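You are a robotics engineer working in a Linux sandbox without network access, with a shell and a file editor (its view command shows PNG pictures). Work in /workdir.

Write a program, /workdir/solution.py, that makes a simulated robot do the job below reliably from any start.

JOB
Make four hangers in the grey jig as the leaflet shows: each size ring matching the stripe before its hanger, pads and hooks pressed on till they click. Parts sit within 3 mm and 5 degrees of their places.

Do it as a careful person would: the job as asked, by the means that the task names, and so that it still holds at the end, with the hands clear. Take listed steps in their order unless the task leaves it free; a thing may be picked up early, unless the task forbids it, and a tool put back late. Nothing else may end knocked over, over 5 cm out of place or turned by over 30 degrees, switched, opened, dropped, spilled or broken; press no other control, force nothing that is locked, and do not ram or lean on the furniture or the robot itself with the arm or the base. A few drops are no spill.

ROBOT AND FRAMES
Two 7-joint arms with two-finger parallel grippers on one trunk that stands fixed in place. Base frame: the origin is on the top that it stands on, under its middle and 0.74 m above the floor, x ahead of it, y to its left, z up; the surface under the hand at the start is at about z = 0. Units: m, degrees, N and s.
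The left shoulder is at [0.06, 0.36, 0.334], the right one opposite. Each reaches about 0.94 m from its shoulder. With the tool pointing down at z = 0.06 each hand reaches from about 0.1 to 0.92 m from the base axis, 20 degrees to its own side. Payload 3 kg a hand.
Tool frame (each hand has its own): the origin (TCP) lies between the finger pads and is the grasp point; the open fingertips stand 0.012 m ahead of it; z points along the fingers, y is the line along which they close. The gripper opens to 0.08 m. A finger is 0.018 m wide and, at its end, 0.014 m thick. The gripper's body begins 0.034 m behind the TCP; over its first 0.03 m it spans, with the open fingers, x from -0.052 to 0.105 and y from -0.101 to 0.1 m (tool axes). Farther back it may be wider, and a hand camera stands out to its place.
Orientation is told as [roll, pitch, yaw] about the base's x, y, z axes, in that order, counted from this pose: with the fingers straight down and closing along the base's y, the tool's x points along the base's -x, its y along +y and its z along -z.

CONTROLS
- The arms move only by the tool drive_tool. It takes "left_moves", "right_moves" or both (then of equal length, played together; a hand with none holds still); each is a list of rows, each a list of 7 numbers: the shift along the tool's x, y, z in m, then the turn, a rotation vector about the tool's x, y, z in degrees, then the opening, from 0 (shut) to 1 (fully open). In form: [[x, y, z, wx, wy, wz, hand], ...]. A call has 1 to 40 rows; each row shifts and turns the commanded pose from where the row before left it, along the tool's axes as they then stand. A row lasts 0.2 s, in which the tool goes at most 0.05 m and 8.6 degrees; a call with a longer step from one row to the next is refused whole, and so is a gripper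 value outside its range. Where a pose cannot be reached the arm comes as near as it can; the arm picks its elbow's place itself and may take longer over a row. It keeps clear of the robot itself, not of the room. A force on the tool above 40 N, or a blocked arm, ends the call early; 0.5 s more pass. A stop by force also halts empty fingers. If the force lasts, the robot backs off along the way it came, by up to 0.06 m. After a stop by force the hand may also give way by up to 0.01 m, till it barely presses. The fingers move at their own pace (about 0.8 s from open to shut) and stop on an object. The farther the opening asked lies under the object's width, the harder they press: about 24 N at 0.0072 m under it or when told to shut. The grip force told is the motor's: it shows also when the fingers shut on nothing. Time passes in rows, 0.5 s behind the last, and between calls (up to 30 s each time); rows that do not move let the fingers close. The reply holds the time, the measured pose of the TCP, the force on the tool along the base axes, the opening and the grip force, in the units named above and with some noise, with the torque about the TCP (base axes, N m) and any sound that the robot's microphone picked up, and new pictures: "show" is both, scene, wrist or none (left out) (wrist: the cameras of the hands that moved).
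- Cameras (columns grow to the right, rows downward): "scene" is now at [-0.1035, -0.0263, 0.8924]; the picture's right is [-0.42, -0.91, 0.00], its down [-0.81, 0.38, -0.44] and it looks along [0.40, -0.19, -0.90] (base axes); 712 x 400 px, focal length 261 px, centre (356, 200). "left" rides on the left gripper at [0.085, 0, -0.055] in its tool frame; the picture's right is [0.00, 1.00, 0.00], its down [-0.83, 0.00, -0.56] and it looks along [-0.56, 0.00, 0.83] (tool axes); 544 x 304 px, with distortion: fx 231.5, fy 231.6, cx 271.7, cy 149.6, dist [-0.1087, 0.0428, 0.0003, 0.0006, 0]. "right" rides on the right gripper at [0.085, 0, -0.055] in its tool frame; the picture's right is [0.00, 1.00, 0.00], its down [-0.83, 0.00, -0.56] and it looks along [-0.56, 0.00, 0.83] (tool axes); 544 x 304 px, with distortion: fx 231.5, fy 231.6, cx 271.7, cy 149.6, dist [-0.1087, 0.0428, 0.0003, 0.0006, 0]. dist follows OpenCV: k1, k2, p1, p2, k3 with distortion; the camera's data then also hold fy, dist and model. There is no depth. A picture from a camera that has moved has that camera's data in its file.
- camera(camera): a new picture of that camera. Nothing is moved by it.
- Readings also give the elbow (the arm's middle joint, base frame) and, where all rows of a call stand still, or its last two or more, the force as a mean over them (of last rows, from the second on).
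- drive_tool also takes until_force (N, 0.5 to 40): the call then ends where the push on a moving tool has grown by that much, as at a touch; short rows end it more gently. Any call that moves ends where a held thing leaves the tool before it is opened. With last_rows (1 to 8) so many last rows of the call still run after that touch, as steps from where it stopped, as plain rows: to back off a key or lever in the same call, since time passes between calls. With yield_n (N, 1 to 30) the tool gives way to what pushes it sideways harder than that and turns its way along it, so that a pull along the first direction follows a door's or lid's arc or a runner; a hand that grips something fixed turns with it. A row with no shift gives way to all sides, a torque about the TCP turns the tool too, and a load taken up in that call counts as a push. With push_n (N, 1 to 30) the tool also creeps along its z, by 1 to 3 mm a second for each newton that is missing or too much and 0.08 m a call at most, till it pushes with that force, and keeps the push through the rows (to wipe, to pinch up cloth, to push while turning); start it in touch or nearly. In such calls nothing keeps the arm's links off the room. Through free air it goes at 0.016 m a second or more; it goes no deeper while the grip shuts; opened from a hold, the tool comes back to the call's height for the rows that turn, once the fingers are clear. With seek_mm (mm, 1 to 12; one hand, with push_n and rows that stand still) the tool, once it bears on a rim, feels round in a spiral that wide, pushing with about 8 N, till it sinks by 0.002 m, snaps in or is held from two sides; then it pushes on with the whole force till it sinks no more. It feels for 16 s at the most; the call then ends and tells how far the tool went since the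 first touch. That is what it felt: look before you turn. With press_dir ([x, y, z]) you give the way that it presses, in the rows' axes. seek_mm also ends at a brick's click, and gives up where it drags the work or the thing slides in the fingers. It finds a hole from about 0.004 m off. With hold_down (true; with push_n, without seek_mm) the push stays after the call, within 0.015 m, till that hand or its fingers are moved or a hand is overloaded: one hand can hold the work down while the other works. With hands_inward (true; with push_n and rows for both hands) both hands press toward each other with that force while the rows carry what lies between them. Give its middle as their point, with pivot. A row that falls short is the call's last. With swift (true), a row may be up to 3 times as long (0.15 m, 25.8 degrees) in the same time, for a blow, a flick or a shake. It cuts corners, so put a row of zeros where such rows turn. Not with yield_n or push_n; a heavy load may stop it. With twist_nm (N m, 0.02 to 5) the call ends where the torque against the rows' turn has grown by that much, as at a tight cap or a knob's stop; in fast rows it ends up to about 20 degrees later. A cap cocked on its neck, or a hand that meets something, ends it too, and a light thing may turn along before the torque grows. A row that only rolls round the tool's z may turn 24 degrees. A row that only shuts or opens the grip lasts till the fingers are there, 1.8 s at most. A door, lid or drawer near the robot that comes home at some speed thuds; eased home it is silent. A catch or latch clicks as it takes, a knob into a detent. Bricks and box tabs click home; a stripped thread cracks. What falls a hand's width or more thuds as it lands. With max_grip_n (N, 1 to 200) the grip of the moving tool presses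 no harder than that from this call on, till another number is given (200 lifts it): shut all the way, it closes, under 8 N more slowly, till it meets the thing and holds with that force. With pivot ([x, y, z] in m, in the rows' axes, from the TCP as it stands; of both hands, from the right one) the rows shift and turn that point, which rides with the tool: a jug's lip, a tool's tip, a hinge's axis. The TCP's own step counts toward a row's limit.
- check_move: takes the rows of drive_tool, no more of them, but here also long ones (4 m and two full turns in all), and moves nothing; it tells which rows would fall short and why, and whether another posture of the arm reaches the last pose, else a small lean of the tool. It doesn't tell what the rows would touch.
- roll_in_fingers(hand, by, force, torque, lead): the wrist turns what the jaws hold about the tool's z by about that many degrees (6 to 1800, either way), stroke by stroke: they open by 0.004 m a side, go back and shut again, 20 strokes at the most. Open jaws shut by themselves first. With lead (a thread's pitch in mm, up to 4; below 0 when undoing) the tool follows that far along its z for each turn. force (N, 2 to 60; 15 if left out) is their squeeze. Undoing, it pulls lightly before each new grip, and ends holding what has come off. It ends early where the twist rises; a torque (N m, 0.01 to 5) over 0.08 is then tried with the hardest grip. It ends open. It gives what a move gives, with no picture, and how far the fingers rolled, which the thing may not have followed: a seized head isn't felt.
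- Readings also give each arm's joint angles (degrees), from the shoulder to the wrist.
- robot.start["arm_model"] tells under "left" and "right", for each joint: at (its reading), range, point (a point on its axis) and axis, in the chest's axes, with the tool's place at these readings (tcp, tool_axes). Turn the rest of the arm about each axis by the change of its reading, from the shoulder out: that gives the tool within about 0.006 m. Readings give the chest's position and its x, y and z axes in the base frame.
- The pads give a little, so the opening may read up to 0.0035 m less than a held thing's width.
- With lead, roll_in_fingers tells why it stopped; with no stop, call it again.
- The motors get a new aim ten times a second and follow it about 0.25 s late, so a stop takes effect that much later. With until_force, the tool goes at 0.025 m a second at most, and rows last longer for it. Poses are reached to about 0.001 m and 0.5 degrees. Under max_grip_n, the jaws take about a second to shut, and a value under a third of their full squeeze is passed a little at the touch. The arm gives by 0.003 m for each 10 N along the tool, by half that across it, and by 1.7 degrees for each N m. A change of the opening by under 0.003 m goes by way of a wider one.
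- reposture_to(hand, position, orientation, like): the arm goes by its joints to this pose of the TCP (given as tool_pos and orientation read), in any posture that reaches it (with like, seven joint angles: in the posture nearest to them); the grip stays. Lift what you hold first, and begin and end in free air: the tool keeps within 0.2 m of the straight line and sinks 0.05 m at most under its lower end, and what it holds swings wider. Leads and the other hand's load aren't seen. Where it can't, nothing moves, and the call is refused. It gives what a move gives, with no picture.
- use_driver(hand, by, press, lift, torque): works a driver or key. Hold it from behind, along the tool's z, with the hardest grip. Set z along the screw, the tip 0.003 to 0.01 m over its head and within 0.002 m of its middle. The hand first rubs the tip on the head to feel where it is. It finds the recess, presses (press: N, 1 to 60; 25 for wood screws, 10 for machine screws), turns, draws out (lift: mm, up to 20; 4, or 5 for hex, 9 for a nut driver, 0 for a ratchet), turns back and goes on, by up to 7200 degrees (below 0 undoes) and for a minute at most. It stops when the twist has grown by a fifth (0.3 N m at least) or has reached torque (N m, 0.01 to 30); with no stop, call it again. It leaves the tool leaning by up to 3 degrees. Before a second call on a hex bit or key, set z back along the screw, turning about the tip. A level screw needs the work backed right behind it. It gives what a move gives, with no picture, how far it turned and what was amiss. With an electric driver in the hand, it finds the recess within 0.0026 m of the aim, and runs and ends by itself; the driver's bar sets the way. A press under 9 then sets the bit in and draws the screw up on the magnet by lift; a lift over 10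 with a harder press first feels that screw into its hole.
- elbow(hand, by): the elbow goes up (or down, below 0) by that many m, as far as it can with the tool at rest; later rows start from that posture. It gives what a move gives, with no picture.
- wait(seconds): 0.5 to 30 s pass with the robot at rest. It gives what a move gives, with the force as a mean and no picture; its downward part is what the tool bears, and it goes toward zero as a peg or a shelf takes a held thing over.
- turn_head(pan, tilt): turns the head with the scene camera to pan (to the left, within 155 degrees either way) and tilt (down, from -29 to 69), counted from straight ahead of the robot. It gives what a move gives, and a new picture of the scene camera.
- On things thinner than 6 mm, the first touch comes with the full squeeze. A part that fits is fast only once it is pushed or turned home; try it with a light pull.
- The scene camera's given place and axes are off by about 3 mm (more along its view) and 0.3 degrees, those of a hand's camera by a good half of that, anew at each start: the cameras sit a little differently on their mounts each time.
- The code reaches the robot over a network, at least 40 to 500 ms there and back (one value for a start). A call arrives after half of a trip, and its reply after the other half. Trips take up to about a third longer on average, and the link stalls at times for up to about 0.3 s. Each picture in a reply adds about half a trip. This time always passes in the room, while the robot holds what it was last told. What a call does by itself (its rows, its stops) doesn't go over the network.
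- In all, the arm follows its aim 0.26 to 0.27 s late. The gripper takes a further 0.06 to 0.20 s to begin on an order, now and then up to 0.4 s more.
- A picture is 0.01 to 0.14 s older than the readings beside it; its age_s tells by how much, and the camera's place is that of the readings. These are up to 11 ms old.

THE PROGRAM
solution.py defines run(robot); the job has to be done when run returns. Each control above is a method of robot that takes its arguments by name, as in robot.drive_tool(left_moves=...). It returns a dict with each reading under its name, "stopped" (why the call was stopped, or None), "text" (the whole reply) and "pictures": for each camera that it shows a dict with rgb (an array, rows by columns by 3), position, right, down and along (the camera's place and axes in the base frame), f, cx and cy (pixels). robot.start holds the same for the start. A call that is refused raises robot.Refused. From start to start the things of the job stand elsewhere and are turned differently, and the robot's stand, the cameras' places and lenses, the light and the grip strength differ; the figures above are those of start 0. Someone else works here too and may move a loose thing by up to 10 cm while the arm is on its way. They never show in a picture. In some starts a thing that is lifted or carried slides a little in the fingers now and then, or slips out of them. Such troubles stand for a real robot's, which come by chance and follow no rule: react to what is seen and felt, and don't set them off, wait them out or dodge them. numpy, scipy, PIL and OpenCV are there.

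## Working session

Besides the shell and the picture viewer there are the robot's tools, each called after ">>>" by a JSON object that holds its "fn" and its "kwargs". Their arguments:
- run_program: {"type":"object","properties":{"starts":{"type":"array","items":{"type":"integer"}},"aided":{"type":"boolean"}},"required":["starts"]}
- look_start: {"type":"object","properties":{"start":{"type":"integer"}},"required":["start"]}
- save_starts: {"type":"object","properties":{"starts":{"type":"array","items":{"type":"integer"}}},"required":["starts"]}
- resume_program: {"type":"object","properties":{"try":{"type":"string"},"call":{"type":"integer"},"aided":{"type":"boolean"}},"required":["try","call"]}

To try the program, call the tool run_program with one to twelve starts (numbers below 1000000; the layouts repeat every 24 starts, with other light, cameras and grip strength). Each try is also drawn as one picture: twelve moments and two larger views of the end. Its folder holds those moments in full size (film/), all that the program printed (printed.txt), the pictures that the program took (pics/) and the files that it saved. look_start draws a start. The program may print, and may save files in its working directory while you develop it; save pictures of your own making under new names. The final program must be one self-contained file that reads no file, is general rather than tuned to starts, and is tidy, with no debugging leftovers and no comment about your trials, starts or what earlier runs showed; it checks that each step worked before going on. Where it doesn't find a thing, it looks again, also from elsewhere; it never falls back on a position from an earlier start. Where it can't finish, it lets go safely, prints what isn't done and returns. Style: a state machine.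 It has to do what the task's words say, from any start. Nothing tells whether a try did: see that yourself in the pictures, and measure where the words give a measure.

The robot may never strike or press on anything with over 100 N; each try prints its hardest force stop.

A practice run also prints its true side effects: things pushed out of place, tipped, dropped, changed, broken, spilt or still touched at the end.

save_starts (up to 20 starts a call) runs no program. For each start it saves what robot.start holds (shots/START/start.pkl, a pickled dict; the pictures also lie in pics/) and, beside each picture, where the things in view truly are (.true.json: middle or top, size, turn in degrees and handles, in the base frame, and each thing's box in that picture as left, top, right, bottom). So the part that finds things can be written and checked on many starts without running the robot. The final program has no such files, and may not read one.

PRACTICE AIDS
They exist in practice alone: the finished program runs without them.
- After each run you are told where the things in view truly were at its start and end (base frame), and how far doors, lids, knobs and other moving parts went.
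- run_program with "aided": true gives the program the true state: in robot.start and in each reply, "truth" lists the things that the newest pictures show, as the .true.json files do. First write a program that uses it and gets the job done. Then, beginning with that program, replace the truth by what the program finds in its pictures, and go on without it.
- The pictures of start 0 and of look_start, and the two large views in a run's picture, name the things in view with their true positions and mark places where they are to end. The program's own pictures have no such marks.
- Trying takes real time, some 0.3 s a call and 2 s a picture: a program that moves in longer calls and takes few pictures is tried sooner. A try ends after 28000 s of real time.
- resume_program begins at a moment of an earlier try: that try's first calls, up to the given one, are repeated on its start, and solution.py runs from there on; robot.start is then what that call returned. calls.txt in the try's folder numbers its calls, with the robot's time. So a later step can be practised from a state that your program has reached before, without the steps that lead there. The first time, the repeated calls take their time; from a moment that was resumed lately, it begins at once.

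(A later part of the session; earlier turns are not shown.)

```bash
cd /workdir; cat > t2.py <<'E'
import json,sys,pickle
import numpy as np, cv2
img=np.full((700,1500,3),255,np.uint8)
img2=img.copy()
for s in range(24):
    t=json.load(open(f'shots/{s}/pics/000_scene.true.json'))['things']
    d=pickle.load(open(f'shots/{s}/start.pkl','rb'))
    b=[a for a in t if 'body' in a['name']]
    y0=b[0]['centre'][1]-0.295 if b else 0
    print(s,[(a['centre'][:2],a['yaw']) for a in b[:1]],{k:sum(k in a['name'] for a in t) for k in('body','pad','hook','ring')},set(a['name'] for a in t if not any(k in a['name'] for k in('body','pad','hook','ring'))), d['pictures']['left']['f'],d['pictures']['right']['f'],d['pictures']['scene']['f'])
    for a in t:
        if a['tilt']>3: print('      ',a['name'],a['centre'],a['yaw'],a['tilt'],a['foot_top_z'])
        c={'pad':(100,100,100),'ook':(0,0,0),'ing':(0,0,255),'ody':(0,200,0)}[a['name'][-3:]]
        cv2.circle(img,(int(750-1000*(a['centre'][1]-y0)),int(650-1000*a['centre'][0])),5,c,-1 if a['tilt']<4 else 1)
        cv2.circle(img2,(int(750-1000*(a['centre'][1])),int(650-1000*a['centre'][0])),5,c,-1 if a['tilt']<4 else 1)
for y in(-.36,.36): cv2.circle(img2,(int(750-1000*y),650-60),80,(255,0,0),1)
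cv2.imwrite('v/dist.png',np.vstack([img[100:],img2[100:]]))
E
python t2.py
```

```text
0 [([0.302, 0.145], -90.0)] {'body': 4, 'pad': 6, 'hook': 2, 'ring': 4} set() 231.5 231.5 261.3
       green size ring [0.211, 0.271, 0.01] 31.0 27 [-0.002, 0.022]
1 [([0.302, 0.445], -90.0)] {'body': 4, 'pad': 7, 'hook': 3, 'ring': 2} set() 231.5 231.5 316.8
       grey shoulder pad [0.453, -0.253, 0.014] 12.0 14 [0.0, 0.028]
       grey shoulder pad [0.455, -0.039, 0.011] -101.0 90 [0.0, 0.021]
2 [([0.302, 0.145], -90.0)] {'body': 4, 'pad': 6, 'hook': 2, 'ring': 4} set() 231.5 231.5 309.9
       grey shoulder pad [0.444, -0.416, 0.016] 50.0 22 [0.0, 0.032]
3 [([0.302, 0.145], -90.0)] {'body': 4, 'pad': 4, 'hook': 4, 'ring': 4} set() 231.5 231.5 252.9
       black swivel hook [0.277, -0.645, 0.006] 160.0 96 [-0.006, 0.018]
       grey shoulder pad [0.447, -0.439, 0.015] 130.0 19 [0.0, 0.03]
4 [([0.302, 0.145], -90.0)] {'body': 4, 'pad': 6, 'hook': 2, 'ring': 4} set() 231.5 231.5 256.2
       green size ring [0.21, 0.19, 0.01] -16.0 27 [-0.002, 0.022]
       grey shoulder pad [0.448, -0.57, 0.012] -103.0 26 [0.0, 0.025]
5 [([0.302, 0.345], -90.0)] {'body': 4, 'pad': 7, 'hook': 3, 'ring': 2} set() 231.5 231.5 241.7
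       yellow size ring [0.487, 0.355, 0.01] -90.0 90 [-0.004, 0.025]
       grey shoulder pad [0.202, -0.259, 0.012] 66.0 25 [0.0, 0.025]
6 [([0.302, 0.245], -90.0)] {'body': 4, 'pad': 7, 'hook': 1, 'ring': 4} set() 231.5 231.5 318.1
       red size ring [0.213, 0.121, 0.011] -85.0 31 [-0.001, 0.022]
       grey shoulder pad [0.213, -0.25, 0.012] 102.0 26 [0.0, 0.025]
       grey shoulder pad [0.444, -0.254, 0.016] -8.0 21 [0.0, 0.031]
7 [([0.295, 0.449], -92.0)] {'body': 4, 'pad': 8, 'hook': 3, 'ring': 1} set() 231.5 231.5 269.4
8 [([0.304, 0.244], -90.0)] {'body': 4, 'pad': 5, 'hook': 3, 'ring': 4} set() 231.5 231.5 308.6
       black swivel hook [0.465, -0.373, 0.033] -30.0 49 [-0.007, 0.072]
       black swivel hook [0.366, -0.551, 0.016] 160.0 77 [-0.002, 0.034]
9 [([0.302, 0.345], -90.0)] {'body': 4, 'pad': 8, 'hook': 3, 'ring': 1} set() 231.5 231.5 243.3
       green size ring [0.214, 0.231, 0.011] -114.0 37 [-0.003, 0.025]
10 [([0.302, 0.245], -90.0)] {'body': 4, 'pad': 7, 'hook': 2, 'ring': 3} set() 231.5 231.5 265.5
       grey shoulder pad [0.452, -0.415, 0.014] 33.0 14 [0.0, 0.028]
       grey shoulder pad [0.443, -0.346, 0.016] 151.0 21 [0.0, 0.032]
11 [([0.302, 0.345], -90.0)] {'body': 4, 'pad': 6, 'hook': 3, 'ring': 3} set() 231.5 231.5 321.7
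       grey shoulder pad [0.332, -0.418, 0.012] 34.0 26 [0.0, 0.025]
12 [([0.302, 0.345], -90.0)] {'body': 4, 'pad': 6, 'hook': 3, 'ring': 3} set() 231.5 231.5 288.9
13 [([0.302, 0.445], -90.0)] {'body': 4, 'pad': 8, 'hook': 3, 'ring': 1} set() 231.5 231.5 240.2
       grey shoulder pad [0.454, -0.05, 0.014] 166.0 14 [0.0, 0.027]
       grey shoulder pad [0.448, -0.258, 0.015] 163.0 17 [0.0, 0.029]
       grey shoulder pad [0.452, -0.157, 0.014] 144.0 14 [0.0, 0.028]
14 [([0.302, 0.345], -90.0)] {'body': 4, 'pad': 5, 'hook': 3, 'ring': 4} set() 231.5 231.5 320.9
       grey shoulder pad [0.449, -0.183, 0.014] -1.0 17 [0.0, 0.029]
15 [([0.292, 0.453], -88.0)] {'body': 4, 'pad': 6, 'hook': 3, 'ring': 3} set() 231.5 231.5 250.8
       grey shoulder pad [0.405, -0.31, 0.016] 112.0 19 [0.0, 0.031]
       grey shoulder pad [0.457, -0.309, 0.012] 121.0 26 [0.0, 0.025]
       black swivel hook [0.181, -0.202, 0.006] -106.0 96 [-0.006, 0.018]
16 [([0.302, 0.245], -90.0)] {'body': 4, 'pad': 7, 'hook': 2, 'ring': 3} set() 231.5 231.5 255.7
       grey shoulder pad [0.301, -0.533, 0.011] -16.0 90 [0.0, 0.021]
17 [([0.302, 0.445], -90.0)] {'body': 4, 'pad': 7, 'hook': 3, 'ring': 2} set() 231.5 231.5 294.5
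18 [([0.302, 0.445], -90.0)] {'body': 4, 'pad': 7, 'hook': 3, 'ring': 2} set() 231.5 231.5 309.6
19 [([0.298, 0.148], -92.0)] {'body': 4, 'pad': 5, 'hook': 3, 'ring': 4} set() 231.5 231.5 295.6
       black swivel hook [0.442, -0.602, 0.01] 76.0 87 [-0.001, 0.021]
20 [([0.302, 0.445], -90.0)] {'body': 4, 'pad': 6, 'hook': 3, 'ring': 3} set() 231.5 231.5 284.0
21 [([0.302, 0.445], -90.0)] {'body': 4, 'pad': 8, 'hook': 3, 'ring': 1} set() 231.5 231.5 240.7
       green size ring [0.476, 0.516, 0.011] 84.0 33 [-0.001, 0.023]
       grey shoulder pad [0.457, -0.045, 0.012] 134.0 26 [0.0, 0.025]
22 [([0.302, 0.345], -90.0)] {'body': 4, 'pad': 6, 'hook': 2, 'ring': 4} set() 231.5 231.5 259.6
       red size ring [0.487, 0.402, 0.01] 84.0 90 [-0.004, 0.025]
       black swivel hook [0.181, -0.325, 0.006] -92.0 96 [-0.006, 0.018]
23 [([0.302, 0.245], -90.0)] {'body': 4, 'pad': 6, 'hook': 2, 'ring': 4} set() 231.5 231.5 252.9
       grey shoulder pad [0.453, -0.404, 0.014] 165.0 14 [0.0, 0.028]
```

View /workdir/v/dist.png

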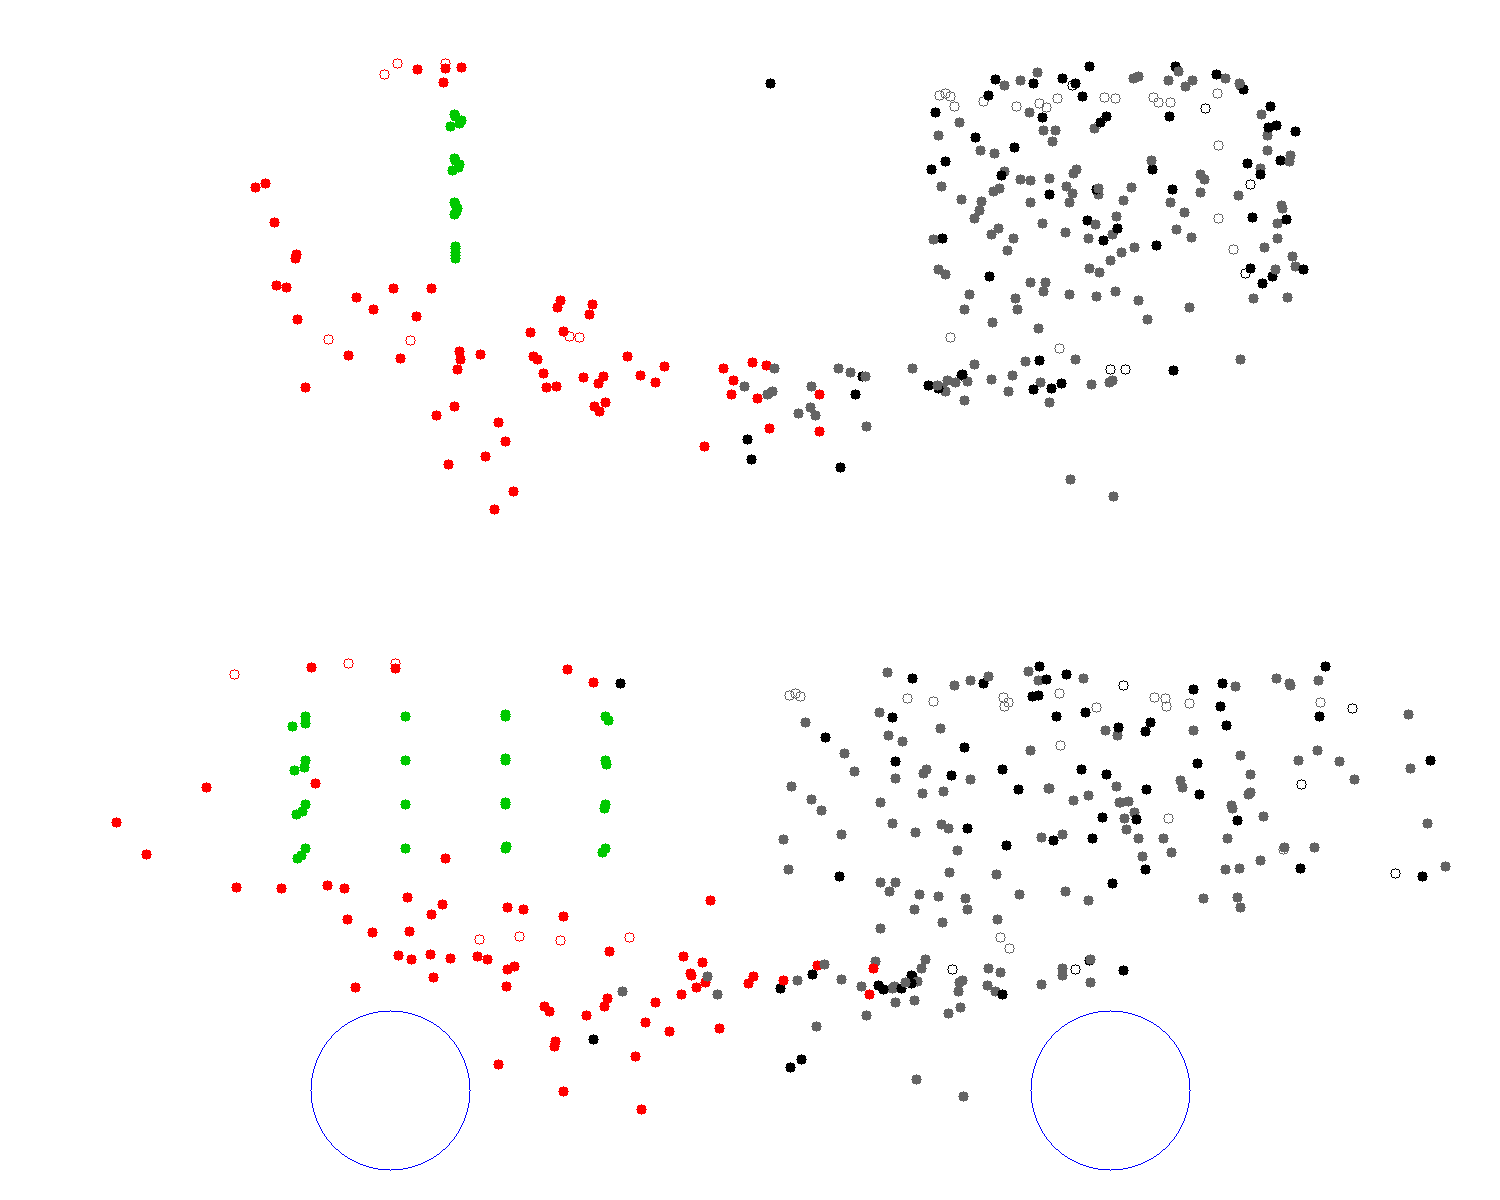

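```bash
cd /workdir; mkdir -p dev; cat > dev/lib0.py <<'E'
import numpy as np, pickle
from scipy.spatial.transform import Rotation as Rot
R0=np.diag([-1.,1,-1])
def ori(r=0,p=0,y=0): return Rot.from_euler('xyz',[r,p,y],degrees=True).as_matrix()@R0
def yp(y=0,p=0,r=0): return ori(r,p,y)
CAM=np.array([0.085,0,-0.055]); ALONG=np.array([-0.562,0,0.827])
class Bot:
    def __init__(s,robot):
        s.r=robot; s.last=robot.start; s.open={h:min(1,robot.start[h+'_width']/.08) for h in('left','right')}; s.n=0; s.log=[]
    def pose(s,h):
        return np.array(s.last[h+'_tool_pos']),ori(*s.last[h+'_orientation'])
    def rows(s,h,p1,R1,step=0.045,turn=8):
        p,R=s.pose(h)
        rv=Rot.from_matrix(R.T@R1).as_rotvec()
        n=int(max(1,np.ceil(np.linalg.norm(p1-p)/step),np.ceil(np.degrees(np.linalg.norm(rv))/turn)))
        out=[];Rk=R
        for k in range(n):
            out.append([*map(float,Rk.T@(p1-p)/n),*map(float,np.degrees(rv)/n),s.open[h]])
            Rk=Rk@Rot.from_rotvec(rv/n).as_matrix()
        return out
    def drive(s,h,rows,**k):
        for i in range(0,len(rows),40):
            s.last=s.r.drive_tool(**{h+'_moves':rows[i:i+40]},**k)
        L=s.last
        print(h,'t',L['time_s'],L[h+'_tool_pos'],L[h+'_orientation'],'F',L[h+'_wrist_force'],'w',L[h+'_width'],L[h+'_gripper_force'],'q',L[h+'_joint angles'],'STOP',L['stopped'],{k:v for k,v in L.items() if k not in s.r.start and k!='truth'})
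        return L
    def go(s,h,p,R=None,step=0.045,turn=8,**k):
        if R is None: R=s.pose(h)[1]
        return s.drive(h,s.rows(h,np.array(p,float),R,step,turn),**k)
    def grip(s,h,w,**k):
        s.open[h]=w/0.08
        return s.drive(h,[[0,0,0,0,0,0,s.open[h]]],**k)
    def snap(s,h,name=None):
        r=s.r.camera(camera=h); s.n+=1
        d=dict(r['pictures'][h]); d['truth']=r.get('truth'); d['read']={k:v for k,v in s.last.items() if k not in('pictures','truth')}
        pickle.dump(d,open(f'{name or s.n}.pkl','wb')); print('snap',name or s.n)
        return r
    def view(s,h,target,dist,R,name=None):
        p=np.array(target)-R@(CAM+dist*ALONG)
        s.go(h,p,R); return s.snap(h,name)
E
cat > dev/e1.py <<'E'
def run(robot):
    b=Bot(robot)
    b.go('right',[.35,-.5,.25],yp())
    b.go('left',[.42,-.076,.3],yp())
    r=b.view('left',[.57,-.15,.1],.27,yp(0,-15),'leaf'); print(r['text']); print(r.keys())
    b.view('left',[.55,-.25,.06],.17,yp(0,-15),'leaf1')
    b.view('left',[.55,-.15,.06],.17,yp(0,-15),'leaf2')
    b.view('left',[.55,-.05,.06],.17,yp(0,-15),'leaf3')
    b.view('left',[.60,-.08,.16],.19,yp(0,-15),'leaf4')
    b.view('left',[.60,-.22,.16],.19,yp(0,-15),'leaf5')
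    b.view('left',[.33,-.15,.0],.28,yp(0,34),'jig0')
    b.view('left',[.33,-.15,.0],.2,yp(0,0),'jig1')
    b.view('left',[.33,-.05,.01],.16,yp(0,0),'jig2')
    b.view('left',[.33,-.05,.01],.17,yp(0,34),'jig3')
    b.go('left',[.3,-.05,.2],yp())
    b.view('left',[.36,.145,.05],.24,yp(0,34),'rack0')
    b.view('left',[.32,.145,.05],.2,yp(0,0),'rack1')
    b.view('left',[.30,.145,.05],.19,yp(0,-25),'rack2')
    b.view('left',[.199,.141,.0],.15,yp(0,0),'ring0')
    b.view('right',[.356,-.498,.017],.14,yp(0,0),'pad0')
    b.view('right',[.356,-.498,.017],.14,yp(60,0),'pad1')
    b.view('right',[.356,-.498,.017],.14,yp(-30,0),'pad2')
    b.go('right',[.35,-.5,.2],yp())
    b.view('right',[.35,-.48,.0],.3,yp(0,34),'board')
    b.view('right',[.39,-.68,.04],.16,yp(0,0),'hook0')
    b.view('right',[.39,-.68,.04],.16,yp(44,0),'hook1')
    b.view('right',[.39,-.68,.04],.14,yp(44,-25),'hook2')
    b.view('right',[.39,-.68,.04],.16,yp(-46,0),'hook3')
E
cat dev/lib0.py dev/e1.py > solution.py
```

```text
(no output)
```

>>> {"fn": "run_program", "kwargs": {"starts": [0], "aided": true}}

```text
start 0: the program ran to its end; ended at 46 s after 48 calls; force stops 0; side effects: none; picture: runs/004_start0/film.png
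truly, at the start (base frame, m): white hanger body middle [0.302, 0.145, 0.051], turned -90.0 degrees; yellow size ring middle [0.199, 0.141, 0.006], turned -90.0 degrees; white hanger body middle [0.346, 0.145, 0.051], turned -90.0 degrees; red size ring middle [0.167, 0.002, 0.006], turned 124.0 degrees; white hanger body middle [0.39, 0.145, 0.051], turned -90.0 degrees; green size ring middle [0.211, 0.271, 0.01], turned 31.0 degrees; white hanger body middle [0.434, 0.145, 0.051], turned -90.0 degrees; blue size ring middle [0.25, 0.04, 0.014], turned 93.0 degrees; grey shoulder pad middle [0.178, -0.25, 0.009], turned -15.0 degrees; black swivel hook middle [0.312, -0.342, 0.043], turned 19.0 degrees; grey shoulder pad middle [0.284, -0.695, 0.009], turned 0.0 degrees; grey shoulder pad middle [0.164, -0.144, 0.009], turned -17.0 degrees; black swivel hook middle [0.39, -0.68, 0.035], turned -46.0 degrees; grey shoulder pad middle [0.356, -0.498, 0.017], turned 60.0 degrees; grey shoulder pad middle [0.182, -0.312, 0.009], turned 52.0 degrees; grey shoulder pad middle [0.312, -0.413, 0.017], turned -44.0 degrees
truly, at the end (base frame, m): white hanger body middle [0.302, 0.145, 0.051], turned -90.0 degrees; yellow size ring middle [0.199, 0.141, 0.006], turned -90.0 degrees; white hanger body middle [0.346, 0.145, 0.051], turned -90.0 degrees; red size ring middle [0.167, 0.002, 0.006], turned 124.0 degrees; white hanger body middle [0.39, 0.145, 0.051], turned -90.0 degrees; green size ring middle [0.211, 0.271, 0.01], turned 31.0 degrees; white hanger body middle [0.434, 0.145, 0.051], turned -90.0 degrees; blue size ring middle [0.25, 0.04, 0.014], turned 93.0 degrees; grey shoulder pad middle [0.178, -0.25, 0.009], turned -15.0 degrees; black swivel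 hook middle [0.312, -0.342, 0.043], turned 19.0 degrees; grey shoulder pad middle [0.284, -0.695, 0.009], turned 0.0 degrees; grey shoulder pad middle [0.164, -0.144, 0.009], turned -17.0 degrees; black swivel hook middle [0.39, -0.68, 0.035], turned -46.0 degrees; grey shoulder pad middle [0.356, -0.498, 0.017], turned 60.0 degrees; grey shoulder pad middle [0.182, -0.312, 0.009], turned 52.0 degrees; grey shoulder pad middle [0.312, -0.413, 0.017], turned -44.0 degrees
0, 92.7, 173.8, 89.8, 67.6, 6.8] STOP None {'left hand out of reach, approached as far as the arm can': 'row 3 (row 3: joint 4 at its end (1 is at the shoulder); short by 0.007 m and 2.0 degrees)', "left joints allow a turn about the tool's z of": [210.0, -110.0]}
snap rack2
left t 26.6 [0.1987, 0.1406, 0.0685] [-0.3, -0.1, 0.2] F [-0.1, 0.1, -0.1] w 0.0801 0.0 q [-3.6, -74.0, 102.2, 171.8, 100.0, 72.4, 4.9] STOP None {"left joints allow a turn about the tool's z of": [210.0, -110.0]}
snap ring0
right t 28.2 [0.3633, -0.4998, 0.0799] [0.0, 0.1, 0.1] F [-0.2, 1.0, 0.2] w 0.08 0.1 q [-28.2, 1.5, 3.3, 167.3, -0.6, 11.3, -24.4] STOP None {"right joints allow a turn about the tool's z of": [140.0, -180.0]}
snap pad0
right t 30.7 [0.3595, -0.4915, 0.0761] [0.1, 0.0, 59.9] F [0.0, -0.1, 0.0] w 0.08 0.1 q [-30.5, 1.8, 6.5, 168.3, -1.0, 9.9, -82.9] STOP None {"right joints allow a turn about the tool's z of": [200.0, -130.0]}
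snap pad1
right t 33.8 [0.3617, -0.5005, 0.0773] [-0.1, -0.1, -30.0] F [0.1, -0.6, 0.1] w 0.08 0.0 q [-24.1, 2.1, -0.9, 167.5, -0.3, 10.3, 5.3] STOP None {"right joints allow a turn about the tool's z of": [110.0, -220.0]}
snap pad2
right t 35.4 [0.3474, -0.5006, 0.198] [0.0, -0.5, 0.2] F [0.1, -0.7, 0.6] w 0.08 0.0 q [-23.9, -27.8, -2.7, 169.0, -1.6, 38.4, -25.2] STOP None {"right joints allow a turn about the tool's z of": [190.0, -230.0]}
right t 37.0 [0.3905, -0.4801, 0.2087] [-0.2, 34.2, -0.2] F [-0.9, 0.0, -0.3] w 0.08 0.1 q [-22.3, -2.8, 6.9, 139.9, -8.6, 76.2, -10.8] STOP None {"right joints allow a turn about the tool's z of": [130.0, -190.0]}
snap board
right t 38.8 [0.3831, -0.6811, 0.1157] [0.4, 0.1, 0.2] F [0.5, 1.3, 0.4] w 0.08 0.1 q [-37.9, 8.7, -6.6, 145.8, 2.8, 26.0, -47.1] STOP None {"right joints allow a turn about the tool's z of": [170.0, -170.0]}
snap hook0
right t 40.7 [0.3884, -0.6817, 0.1176] [-0.1, -0.1, 43.7] F [0.4, 0.6, -0.2] w 0.08 0.0 q [-42.2, 8.7, -2.1, 145.4, 0.9, 25.9, -88.8] STOP None {"right joints allow a turn about the tool's z of": [250.0, -130.0]}
snap hook1
right t 42.3 [0.3762, -0.6942, 0.0989] [0.0, -24.6, 44.3] F [-0.4, -0.6, -0.3] w 0.08 0.0 q [-58.4, 13.8, 7.0, 140.4, 41.4, 35.9, -132.0] STOP None {"right joints allow a turn about the tool's z of": [250.0, -80.0]}
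snap hook2
right t 45.4 [0.3861, -0.6767, 0.1162] [0.4, -0.2, -46.5] F [-0.6, -0.7, -0.4] w 0.08 0.0 q [-30.5, 8.5, -13.0, 146.4, 5.4, 25.2, -1.8] STOP None {"right joints allow a turn about the tool's z of": [160.0, -210.0]}
snap hook3
```

```bash
cd /workdir; ls runs/004_start0 runs/004_start0/*/ | head -120; cat runs/004_start0/printed.txt | head -60; cat runs/004_start0/calls.txt | head
```

```text
runs/004_start0:
board.pkl
calls.txt
film
film.png
hook0.pkl
hook1.pkl
hook2.pkl
hook3.pkl
jig0.pkl
jig1.pkl
jig2.pkl
jig3.pkl
leaf.pkl
leaf1.pkl
leaf2.pkl
leaf3.pkl
leaf4.pkl
leaf5.pkl
pad0.pkl
pad1.pkl
pad2.pkl
pics
printed.txt
rack0.pkl
rack1.pkl
rack2.pkl
ring0.pkl
solution.py

runs/004_start0/film/:
00_0s.png
01_5s.png
02_11s.png
03_11s.png
04_16s.png
05_21s.png
06_27s.png
07_34s.png
08_39s.png
09_39s.png
10_45s.png
11_46s.png

runs/004_start0/pics/:
000_left.json
000_left.png
000_right.json
000_right.png
000_scene.json
000_scene.png
004_left.json
004_left.png
007_left.json
007_left.png
009_left.json
009_left.png
011_left.json
011_left.png
013_left.json
013_left.png
016_left.json
016_left.png
018_left.json
018_left.png
020_left.json
020_left.png
023_left.json
023_left.png
025_left.json
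025_left.png
029_left.json
029_left.png
031_left.json
031_left.png
033_left.json
033_left.png
036_left.json
036_left.png
038_right.json
038_right.png
040_right.json
040_right.png
043_right.json
043_right.png
046_right.json
046_right.png
048_right.json
048_right.png
051_right.json
051_right.png
053_right.json
053_right.png
056_right.json
056_right.png
right t 1.0 [0.3484, -0.5001, 0.25] [-0.1, -0.1, 0.1] F [0.9, 0.9, -0.9] w 0.08 0.0 q [-28.4, -35.4, 2.8, 165.2, 2.0, 50.0, -27.5] STOP None {"right joints allow a turn about the tool's z of": [190.0, -230.0]}
left t 2.4 [0.4194, -0.0754, 0.299] [-0.1, -0.2, 0.1] F [-0.1, -1.0, 0.6] w 0.0801 0.0 q [43.7, 4.6, 6.9, 117.9, -0.8, 57.3, 51.1] STOP None {"left joints allow a turn about the tool's z of": [260.0, -60.0]}
left t 3.7 [0.4612, -0.1504, 0.2448] [0.4, -14.4, -0.2] F [0.8, -0.8, 0.4] w 0.0801 0.1 q [49.0, 18.9, 5.4, 108.9, -19.2, 45.5, 66.6] STOP None {"left joints allow a turn about the tool's z of": [290.0, -60.0]}
snap leaf
taken
dict_keys(['stopped', 'text', 'taken', 'truth', 'pictures'])
left t 5.2 [0.5175, -0.2514, 0.1432] [-0.4, -15.2, 0.2] F [0.5, 0.2, 0.2] w 0.0801 0.1 q [52.1, 46.7, 4.0, 79.2, -20.8, 46.9, 68.1] STOP None {"left joints allow a turn about the tool's z of": [290.0, -80.0]}
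snap leaf1
left t 6.6 [0.5174, -0.1495, 0.1394] [-0.1, -15.4, 0.0] F [0.2, -0.2, -0.4] w 0.0801 0.1 q [47.2, 33.3, 2.5, 103.4, -22.7, 35.1, 66.8] STOP None {"left joints allow a turn about the tool's z of": [290.0, -100.0]}
snap leaf2
left t 8.0 [0.5198, -0.0504, 0.1397] [0.1, -14.9, -0.2] F [0.1, -0.3, -0.1] w 0.0801 0.1 q [41.3, 23.6, 1.0, 120.2, -23.5, 26.9, 62.1] STOP None {"left joints allow a turn about the tool's z of": [290.0, -110.0]}
snap leaf3
left t 9.3 [0.5542, -0.0791, 0.2543] [0.4, -14.7, -0.2] F [0.2, -0.1, -0.2] w 0.0801 0.0 q [39.5, 19.1, 4.2, 107.7, -17.0, 43.9, 54.5] STOP None {"left joints allow a turn about the tool's z of": [280.0, -70.0]}
snap leaf4
left t 10.9 [0.5517, -0.2199, 0.2531] [-0.2, -15.0, 0.1] F [0.8, 0.2, 0.2] w 0.0801 0.2 q [47.9, 37.8, 5.6, 77.9, -18.2, 56.2, 61.2] STOP None {"left joints allow a turn about the tool's z of": [280.0, -80.0]}
snap leaf5
left t 13.1 [0.3678, -0.1509, 0.1864] [0.0, 33.7, 0.1] F [-0.9, 0.4, 0.0] w 0.0801 0.0 q [33.3, 31.7, 21.1, 98.4, 16.3, 73.4, 45.8] STOP None {"left joints allow a turn about the tool's z of": [300.0, -80.0]}
snap jig0
left t 14.8 [0.303, -0.1489, 0.1107] [0.1, 0.3, 0.3] F [-1.0, 1.1, -0.7] w 0.0801 0.1 q [51.9, 23.1, 12.3, 124.1, -8.3, 33.8, 70.5] STOP None {"left joints allow a turn about the tool's z of": [310.0, -90.0]}
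snap jig1
left t 16.1 [0.3266, -0.0514, 0.0881] [-0.3, -0.2, -0.3] F [0.7, -0.1, -0.5] w 0.0801 0.1 q [45.1, 17.2, 10.8, 139.2, -7.9, 23.7, 62.4] STOP None {"left joints allow a turn about the tool's z of": [310.0, -100.0]}
snap jig2
left t 17.9 [0.3685, -0.0488, 0.0858] [0.1, 34.3, 0.0] F [0.4, 0.0, -0.9] w 0.0801 0.0 q [26.0, 31.3, 20.5, 116.1, 15.5, 60.1, 35.1] STOP None {"left joints allow a turn about the tool's z of": [290.0, -90.0]}
snap jig3
left t 19.7 [0.3006, -0.0525, 0.1979] [-0.1, -0.5, 0.2] F [0.7, -0.3, -0.3] w 0.0801 0.1 q [37.0, -0.1, 22.8, 141.0, -0.6, 38.8, 60.5] STOP None {"left joints allow a turn about the tool's z of": [260.0, -50.0]}
left t 21.3 [0.3972, 0.1443, 0.1963] [0.0, 34.1, -0.2] F [-1.2, 0.4, 0.2] w 0.0801 0.1 q [20.6, 4.6, 5.7, 132.9, 14.4, 74.2, 18.2] STOP None {"left joints allow a turn about the tool's z of": [220.0, -100.0]}
snap rack0
left t 23.1 [0.2937, 0.147, 0.1619] [0.2, 0.0, 0.3] F [-0.7, -0.3, 0.8] w 0.0801 0.1 q [27.9, -21.9, 18.1, 170.5, 12.5, 31.2, 34.3] STOP None {"left joints allow a turn about the tool's z of": [290.0, -120.0]}
snap rack1
left t 25.3 [0.2565, 0.1436, 0.144] [0.3, -16.2, -0.3] F [-0.4, 0.3, -1.1] w 0.0801 0.0 q [0.2, -84.0, 92.7, 173.8, 89.8, 67.6, 6.8] STOP None {'left hand out of reach, approached as far as the arm can': 'row 3 (row 3: joint 4 at its end (1 is at the shoulder); short by 0.007 m and 2.0 degrees)', "left joints allow a turn about the tool's z of": [210.0, -110.0]}
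snap rack2
left t 26.6 [0.1987, 0.1406, 0.0685] [-0.3, -0.1, 0.2] F [-0.1, 0.1, -0.1] w 0.0801 0.0 q [-3.6, -74.0, 102.2, 171.8, 100.0, 72.4, 4.9] STOP None {"left joints allow a turn about the tool's z of": [210.0, -110.0]}
snap ring0
right t 28.2 [0.3633, -0.4998, 0.0799] [0.0, 0.1, 0.1] F [-0.2, 1.0, 0.2] w 0.08 0.1 q [-28.2, 1.5, 3.3, 167.3, -0.6, 11.3, -24.4] STOP None {"right joints allow a turn about the tool's z of": [140.0, -180.0]}
snap pad0
right t 30.7 [0.3595, -0.4915, 0.0761] [0.1, 0.0, 59.9] F [0.0, -0.1, 0.0] w 0.08 0.1 q [-30.5, 1.8, 6.5, 168.3, -1.0, 9.9, -82.9] STOP None {"right joints allow a turn about the tool's z of": [200.0, -130.0]}
snap pad1
right t 33.8 [0.3617, -0.5005, 0.0773] [-0.1, -0.1, -30.0] F [0.1, -0.6, 0.1] w 0.08 0.0 q [-24.1, 2.1, -0.9, 167.5, -0.3, 10.3, 5.3] STOP None {"right joints allow a turn about the tool's z of": [110.0, -220.0]}
snap pad2
right t 35.4 [0.3474, -0.5006, 0.198] [0.0, -0.5, 0.2] F [0.1, -0.7, 0.6] w 0.08 0.0 q [-23.9, -27.8, -2.7, 169.0, -1.6, 38.4, -25.2] STOP None {"right joints allow a turn about the tool's z of": [190.0, -230.0]}
right t 37.0 [0.3905, -0.4801, 0.2087] [-0.2, 34.2, -0.2] F [-0.9, 0.0, -0.3] w 0.08 0.1 q [-22.3, -2.8, 6.9, 139.9, -8.6, 76.2, -10.8] STOP None {"right joints allow a turn about the tool's z of": [130.0, -190.0]}
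snap board
right t 38.8 [0.3831, -0.6811, 0.1157] [0.4, 0.1, 0.2] F [0.5, 1.3, 0.4] w 0.08 0.1 q [-37.9, 8.7, -6.6, 145.8, 2.8, 26.0, -47.1] STOP None {"right joints allow a turn about the tool's z of": [170.0, -170.0]}
snap hook0
right t 40.7 [0.3884, -0.6817, 0.1176] [-0.1, -0.1, 43.7] F [0.4, 0.6, -0.2] w 0.08 0.0 q [-42.2, 8.7, -2.1, 145.4, 0.9, 25.9, -88.8] STOP None {"right joints allow a turn about the tool's z of": [250.0, -130.0]}
snap hook1
right t 42.3 [0.3762, -0.6942, 0.0989] [0.0, -24.6, 44.3] F [-0.4, -0.6, -0.3] w 0.08 0.0 q [-58.4, 13.8, 7.0, 140.4, 41.4, 35.9, -132.0] STOP None {"right joints allow a turn about the tool's z of": [250.0, -80.0]}
snap hook2
right t 45.4 [0.3861, -0.6767, 0.1162] [0.4, -0.2, -46.5] F [-0.6, -0.7, -0.4] w 0.08 0.0 q [-30.5, 8.5, -13.0, 146.4, 5.4, 25.2, -1.8] STOP None {"right joints allow a turn about the tool's z of": [160.0, -210.0]}
snap hook3
1 1.0 s drive_tool
2 2.4 s drive_tool
3 3.7 s drive_tool
4 3.8 s camera
5 5.2 s drive_tool
6 5.3 s camera
7 6.6 s drive_tool
8 6.7 s camera
9 8.0 s drive_tool
10 8.1 s camera
```

View /workdir/runs/004_start0/film.png

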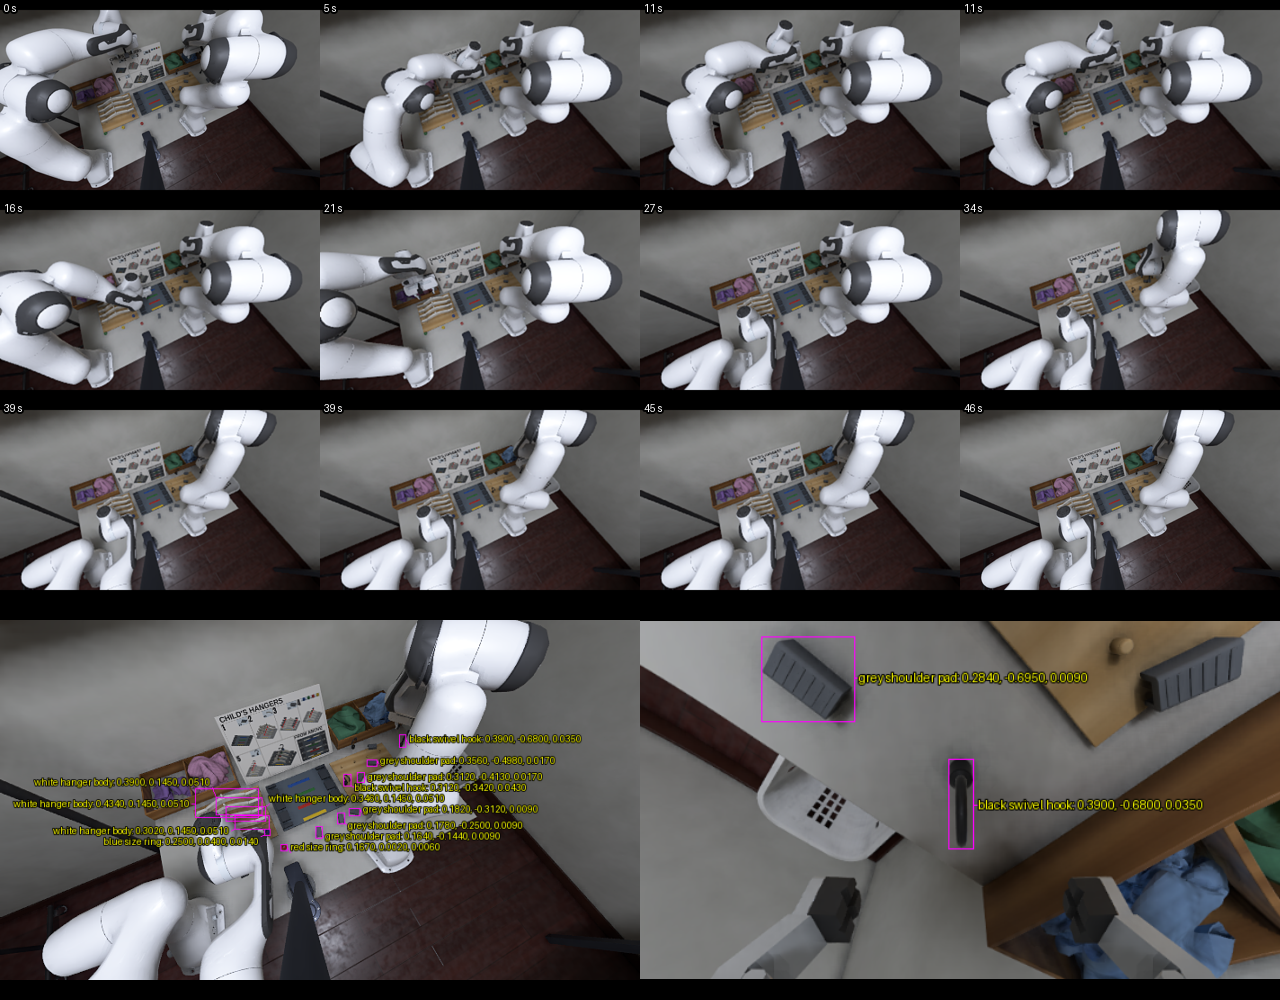

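```bash
cd /workdir; cat > mont.py <<'E'
import sys,pickle,cv2,numpy as np
# mont.py out scale cols [-r] files...
out,sc,cols=sys.argv[1],float(sys.argv[2]),int(sys.argv[3]); fs=sys.argv[4:]
rot=fs[0]=='-r'
if rot: fs=fs[1:]
ims=[]
for f in fs:
    im=pickle.load(open(f,'rb'))['rgb'][:,:,::-1] if f.endswith('pkl') else cv2.imread(f)
    if rot: im=im[::-1,::-1]
    im=cv2.resize(im,None,fx=sc,fy=sc,interpolation=cv2.INTER_CUBIC if sc>1 else cv2.INTER_AREA)
    if ims and im.shape!=ims[0].shape: im=cv2.resize(im,ims[0].shape[1::-1])
    cv2.putText(im,f.split('/')[-1][:-4],(3,14),0,.5,(0,255,255),1); ims.append(im)
while len(ims)%cols: ims.append(ims[0]*0)
cv2.imwrite(out,np.vstack([np.hstack(ims[i:i+cols]) for i in range(0,len(ims),cols)]))
E
d=runs/004_start0; python mont.py v/a.png 1.6 2 -r $d/leaf{,1,2,3,4,5}.pkl;  python mont.py v/b.png 1.6 2 -r $d/jig?.pkl $d/rack{0,1}.pkl; python mont.py v/c.png 1.6 2 -r $d/{rack2,ring0,pad0,pad1,pad2,board}.pkl; python mont.py v/d.png 1.6 2 -r $d/hook?.pkl
```

```text
(no output)
```

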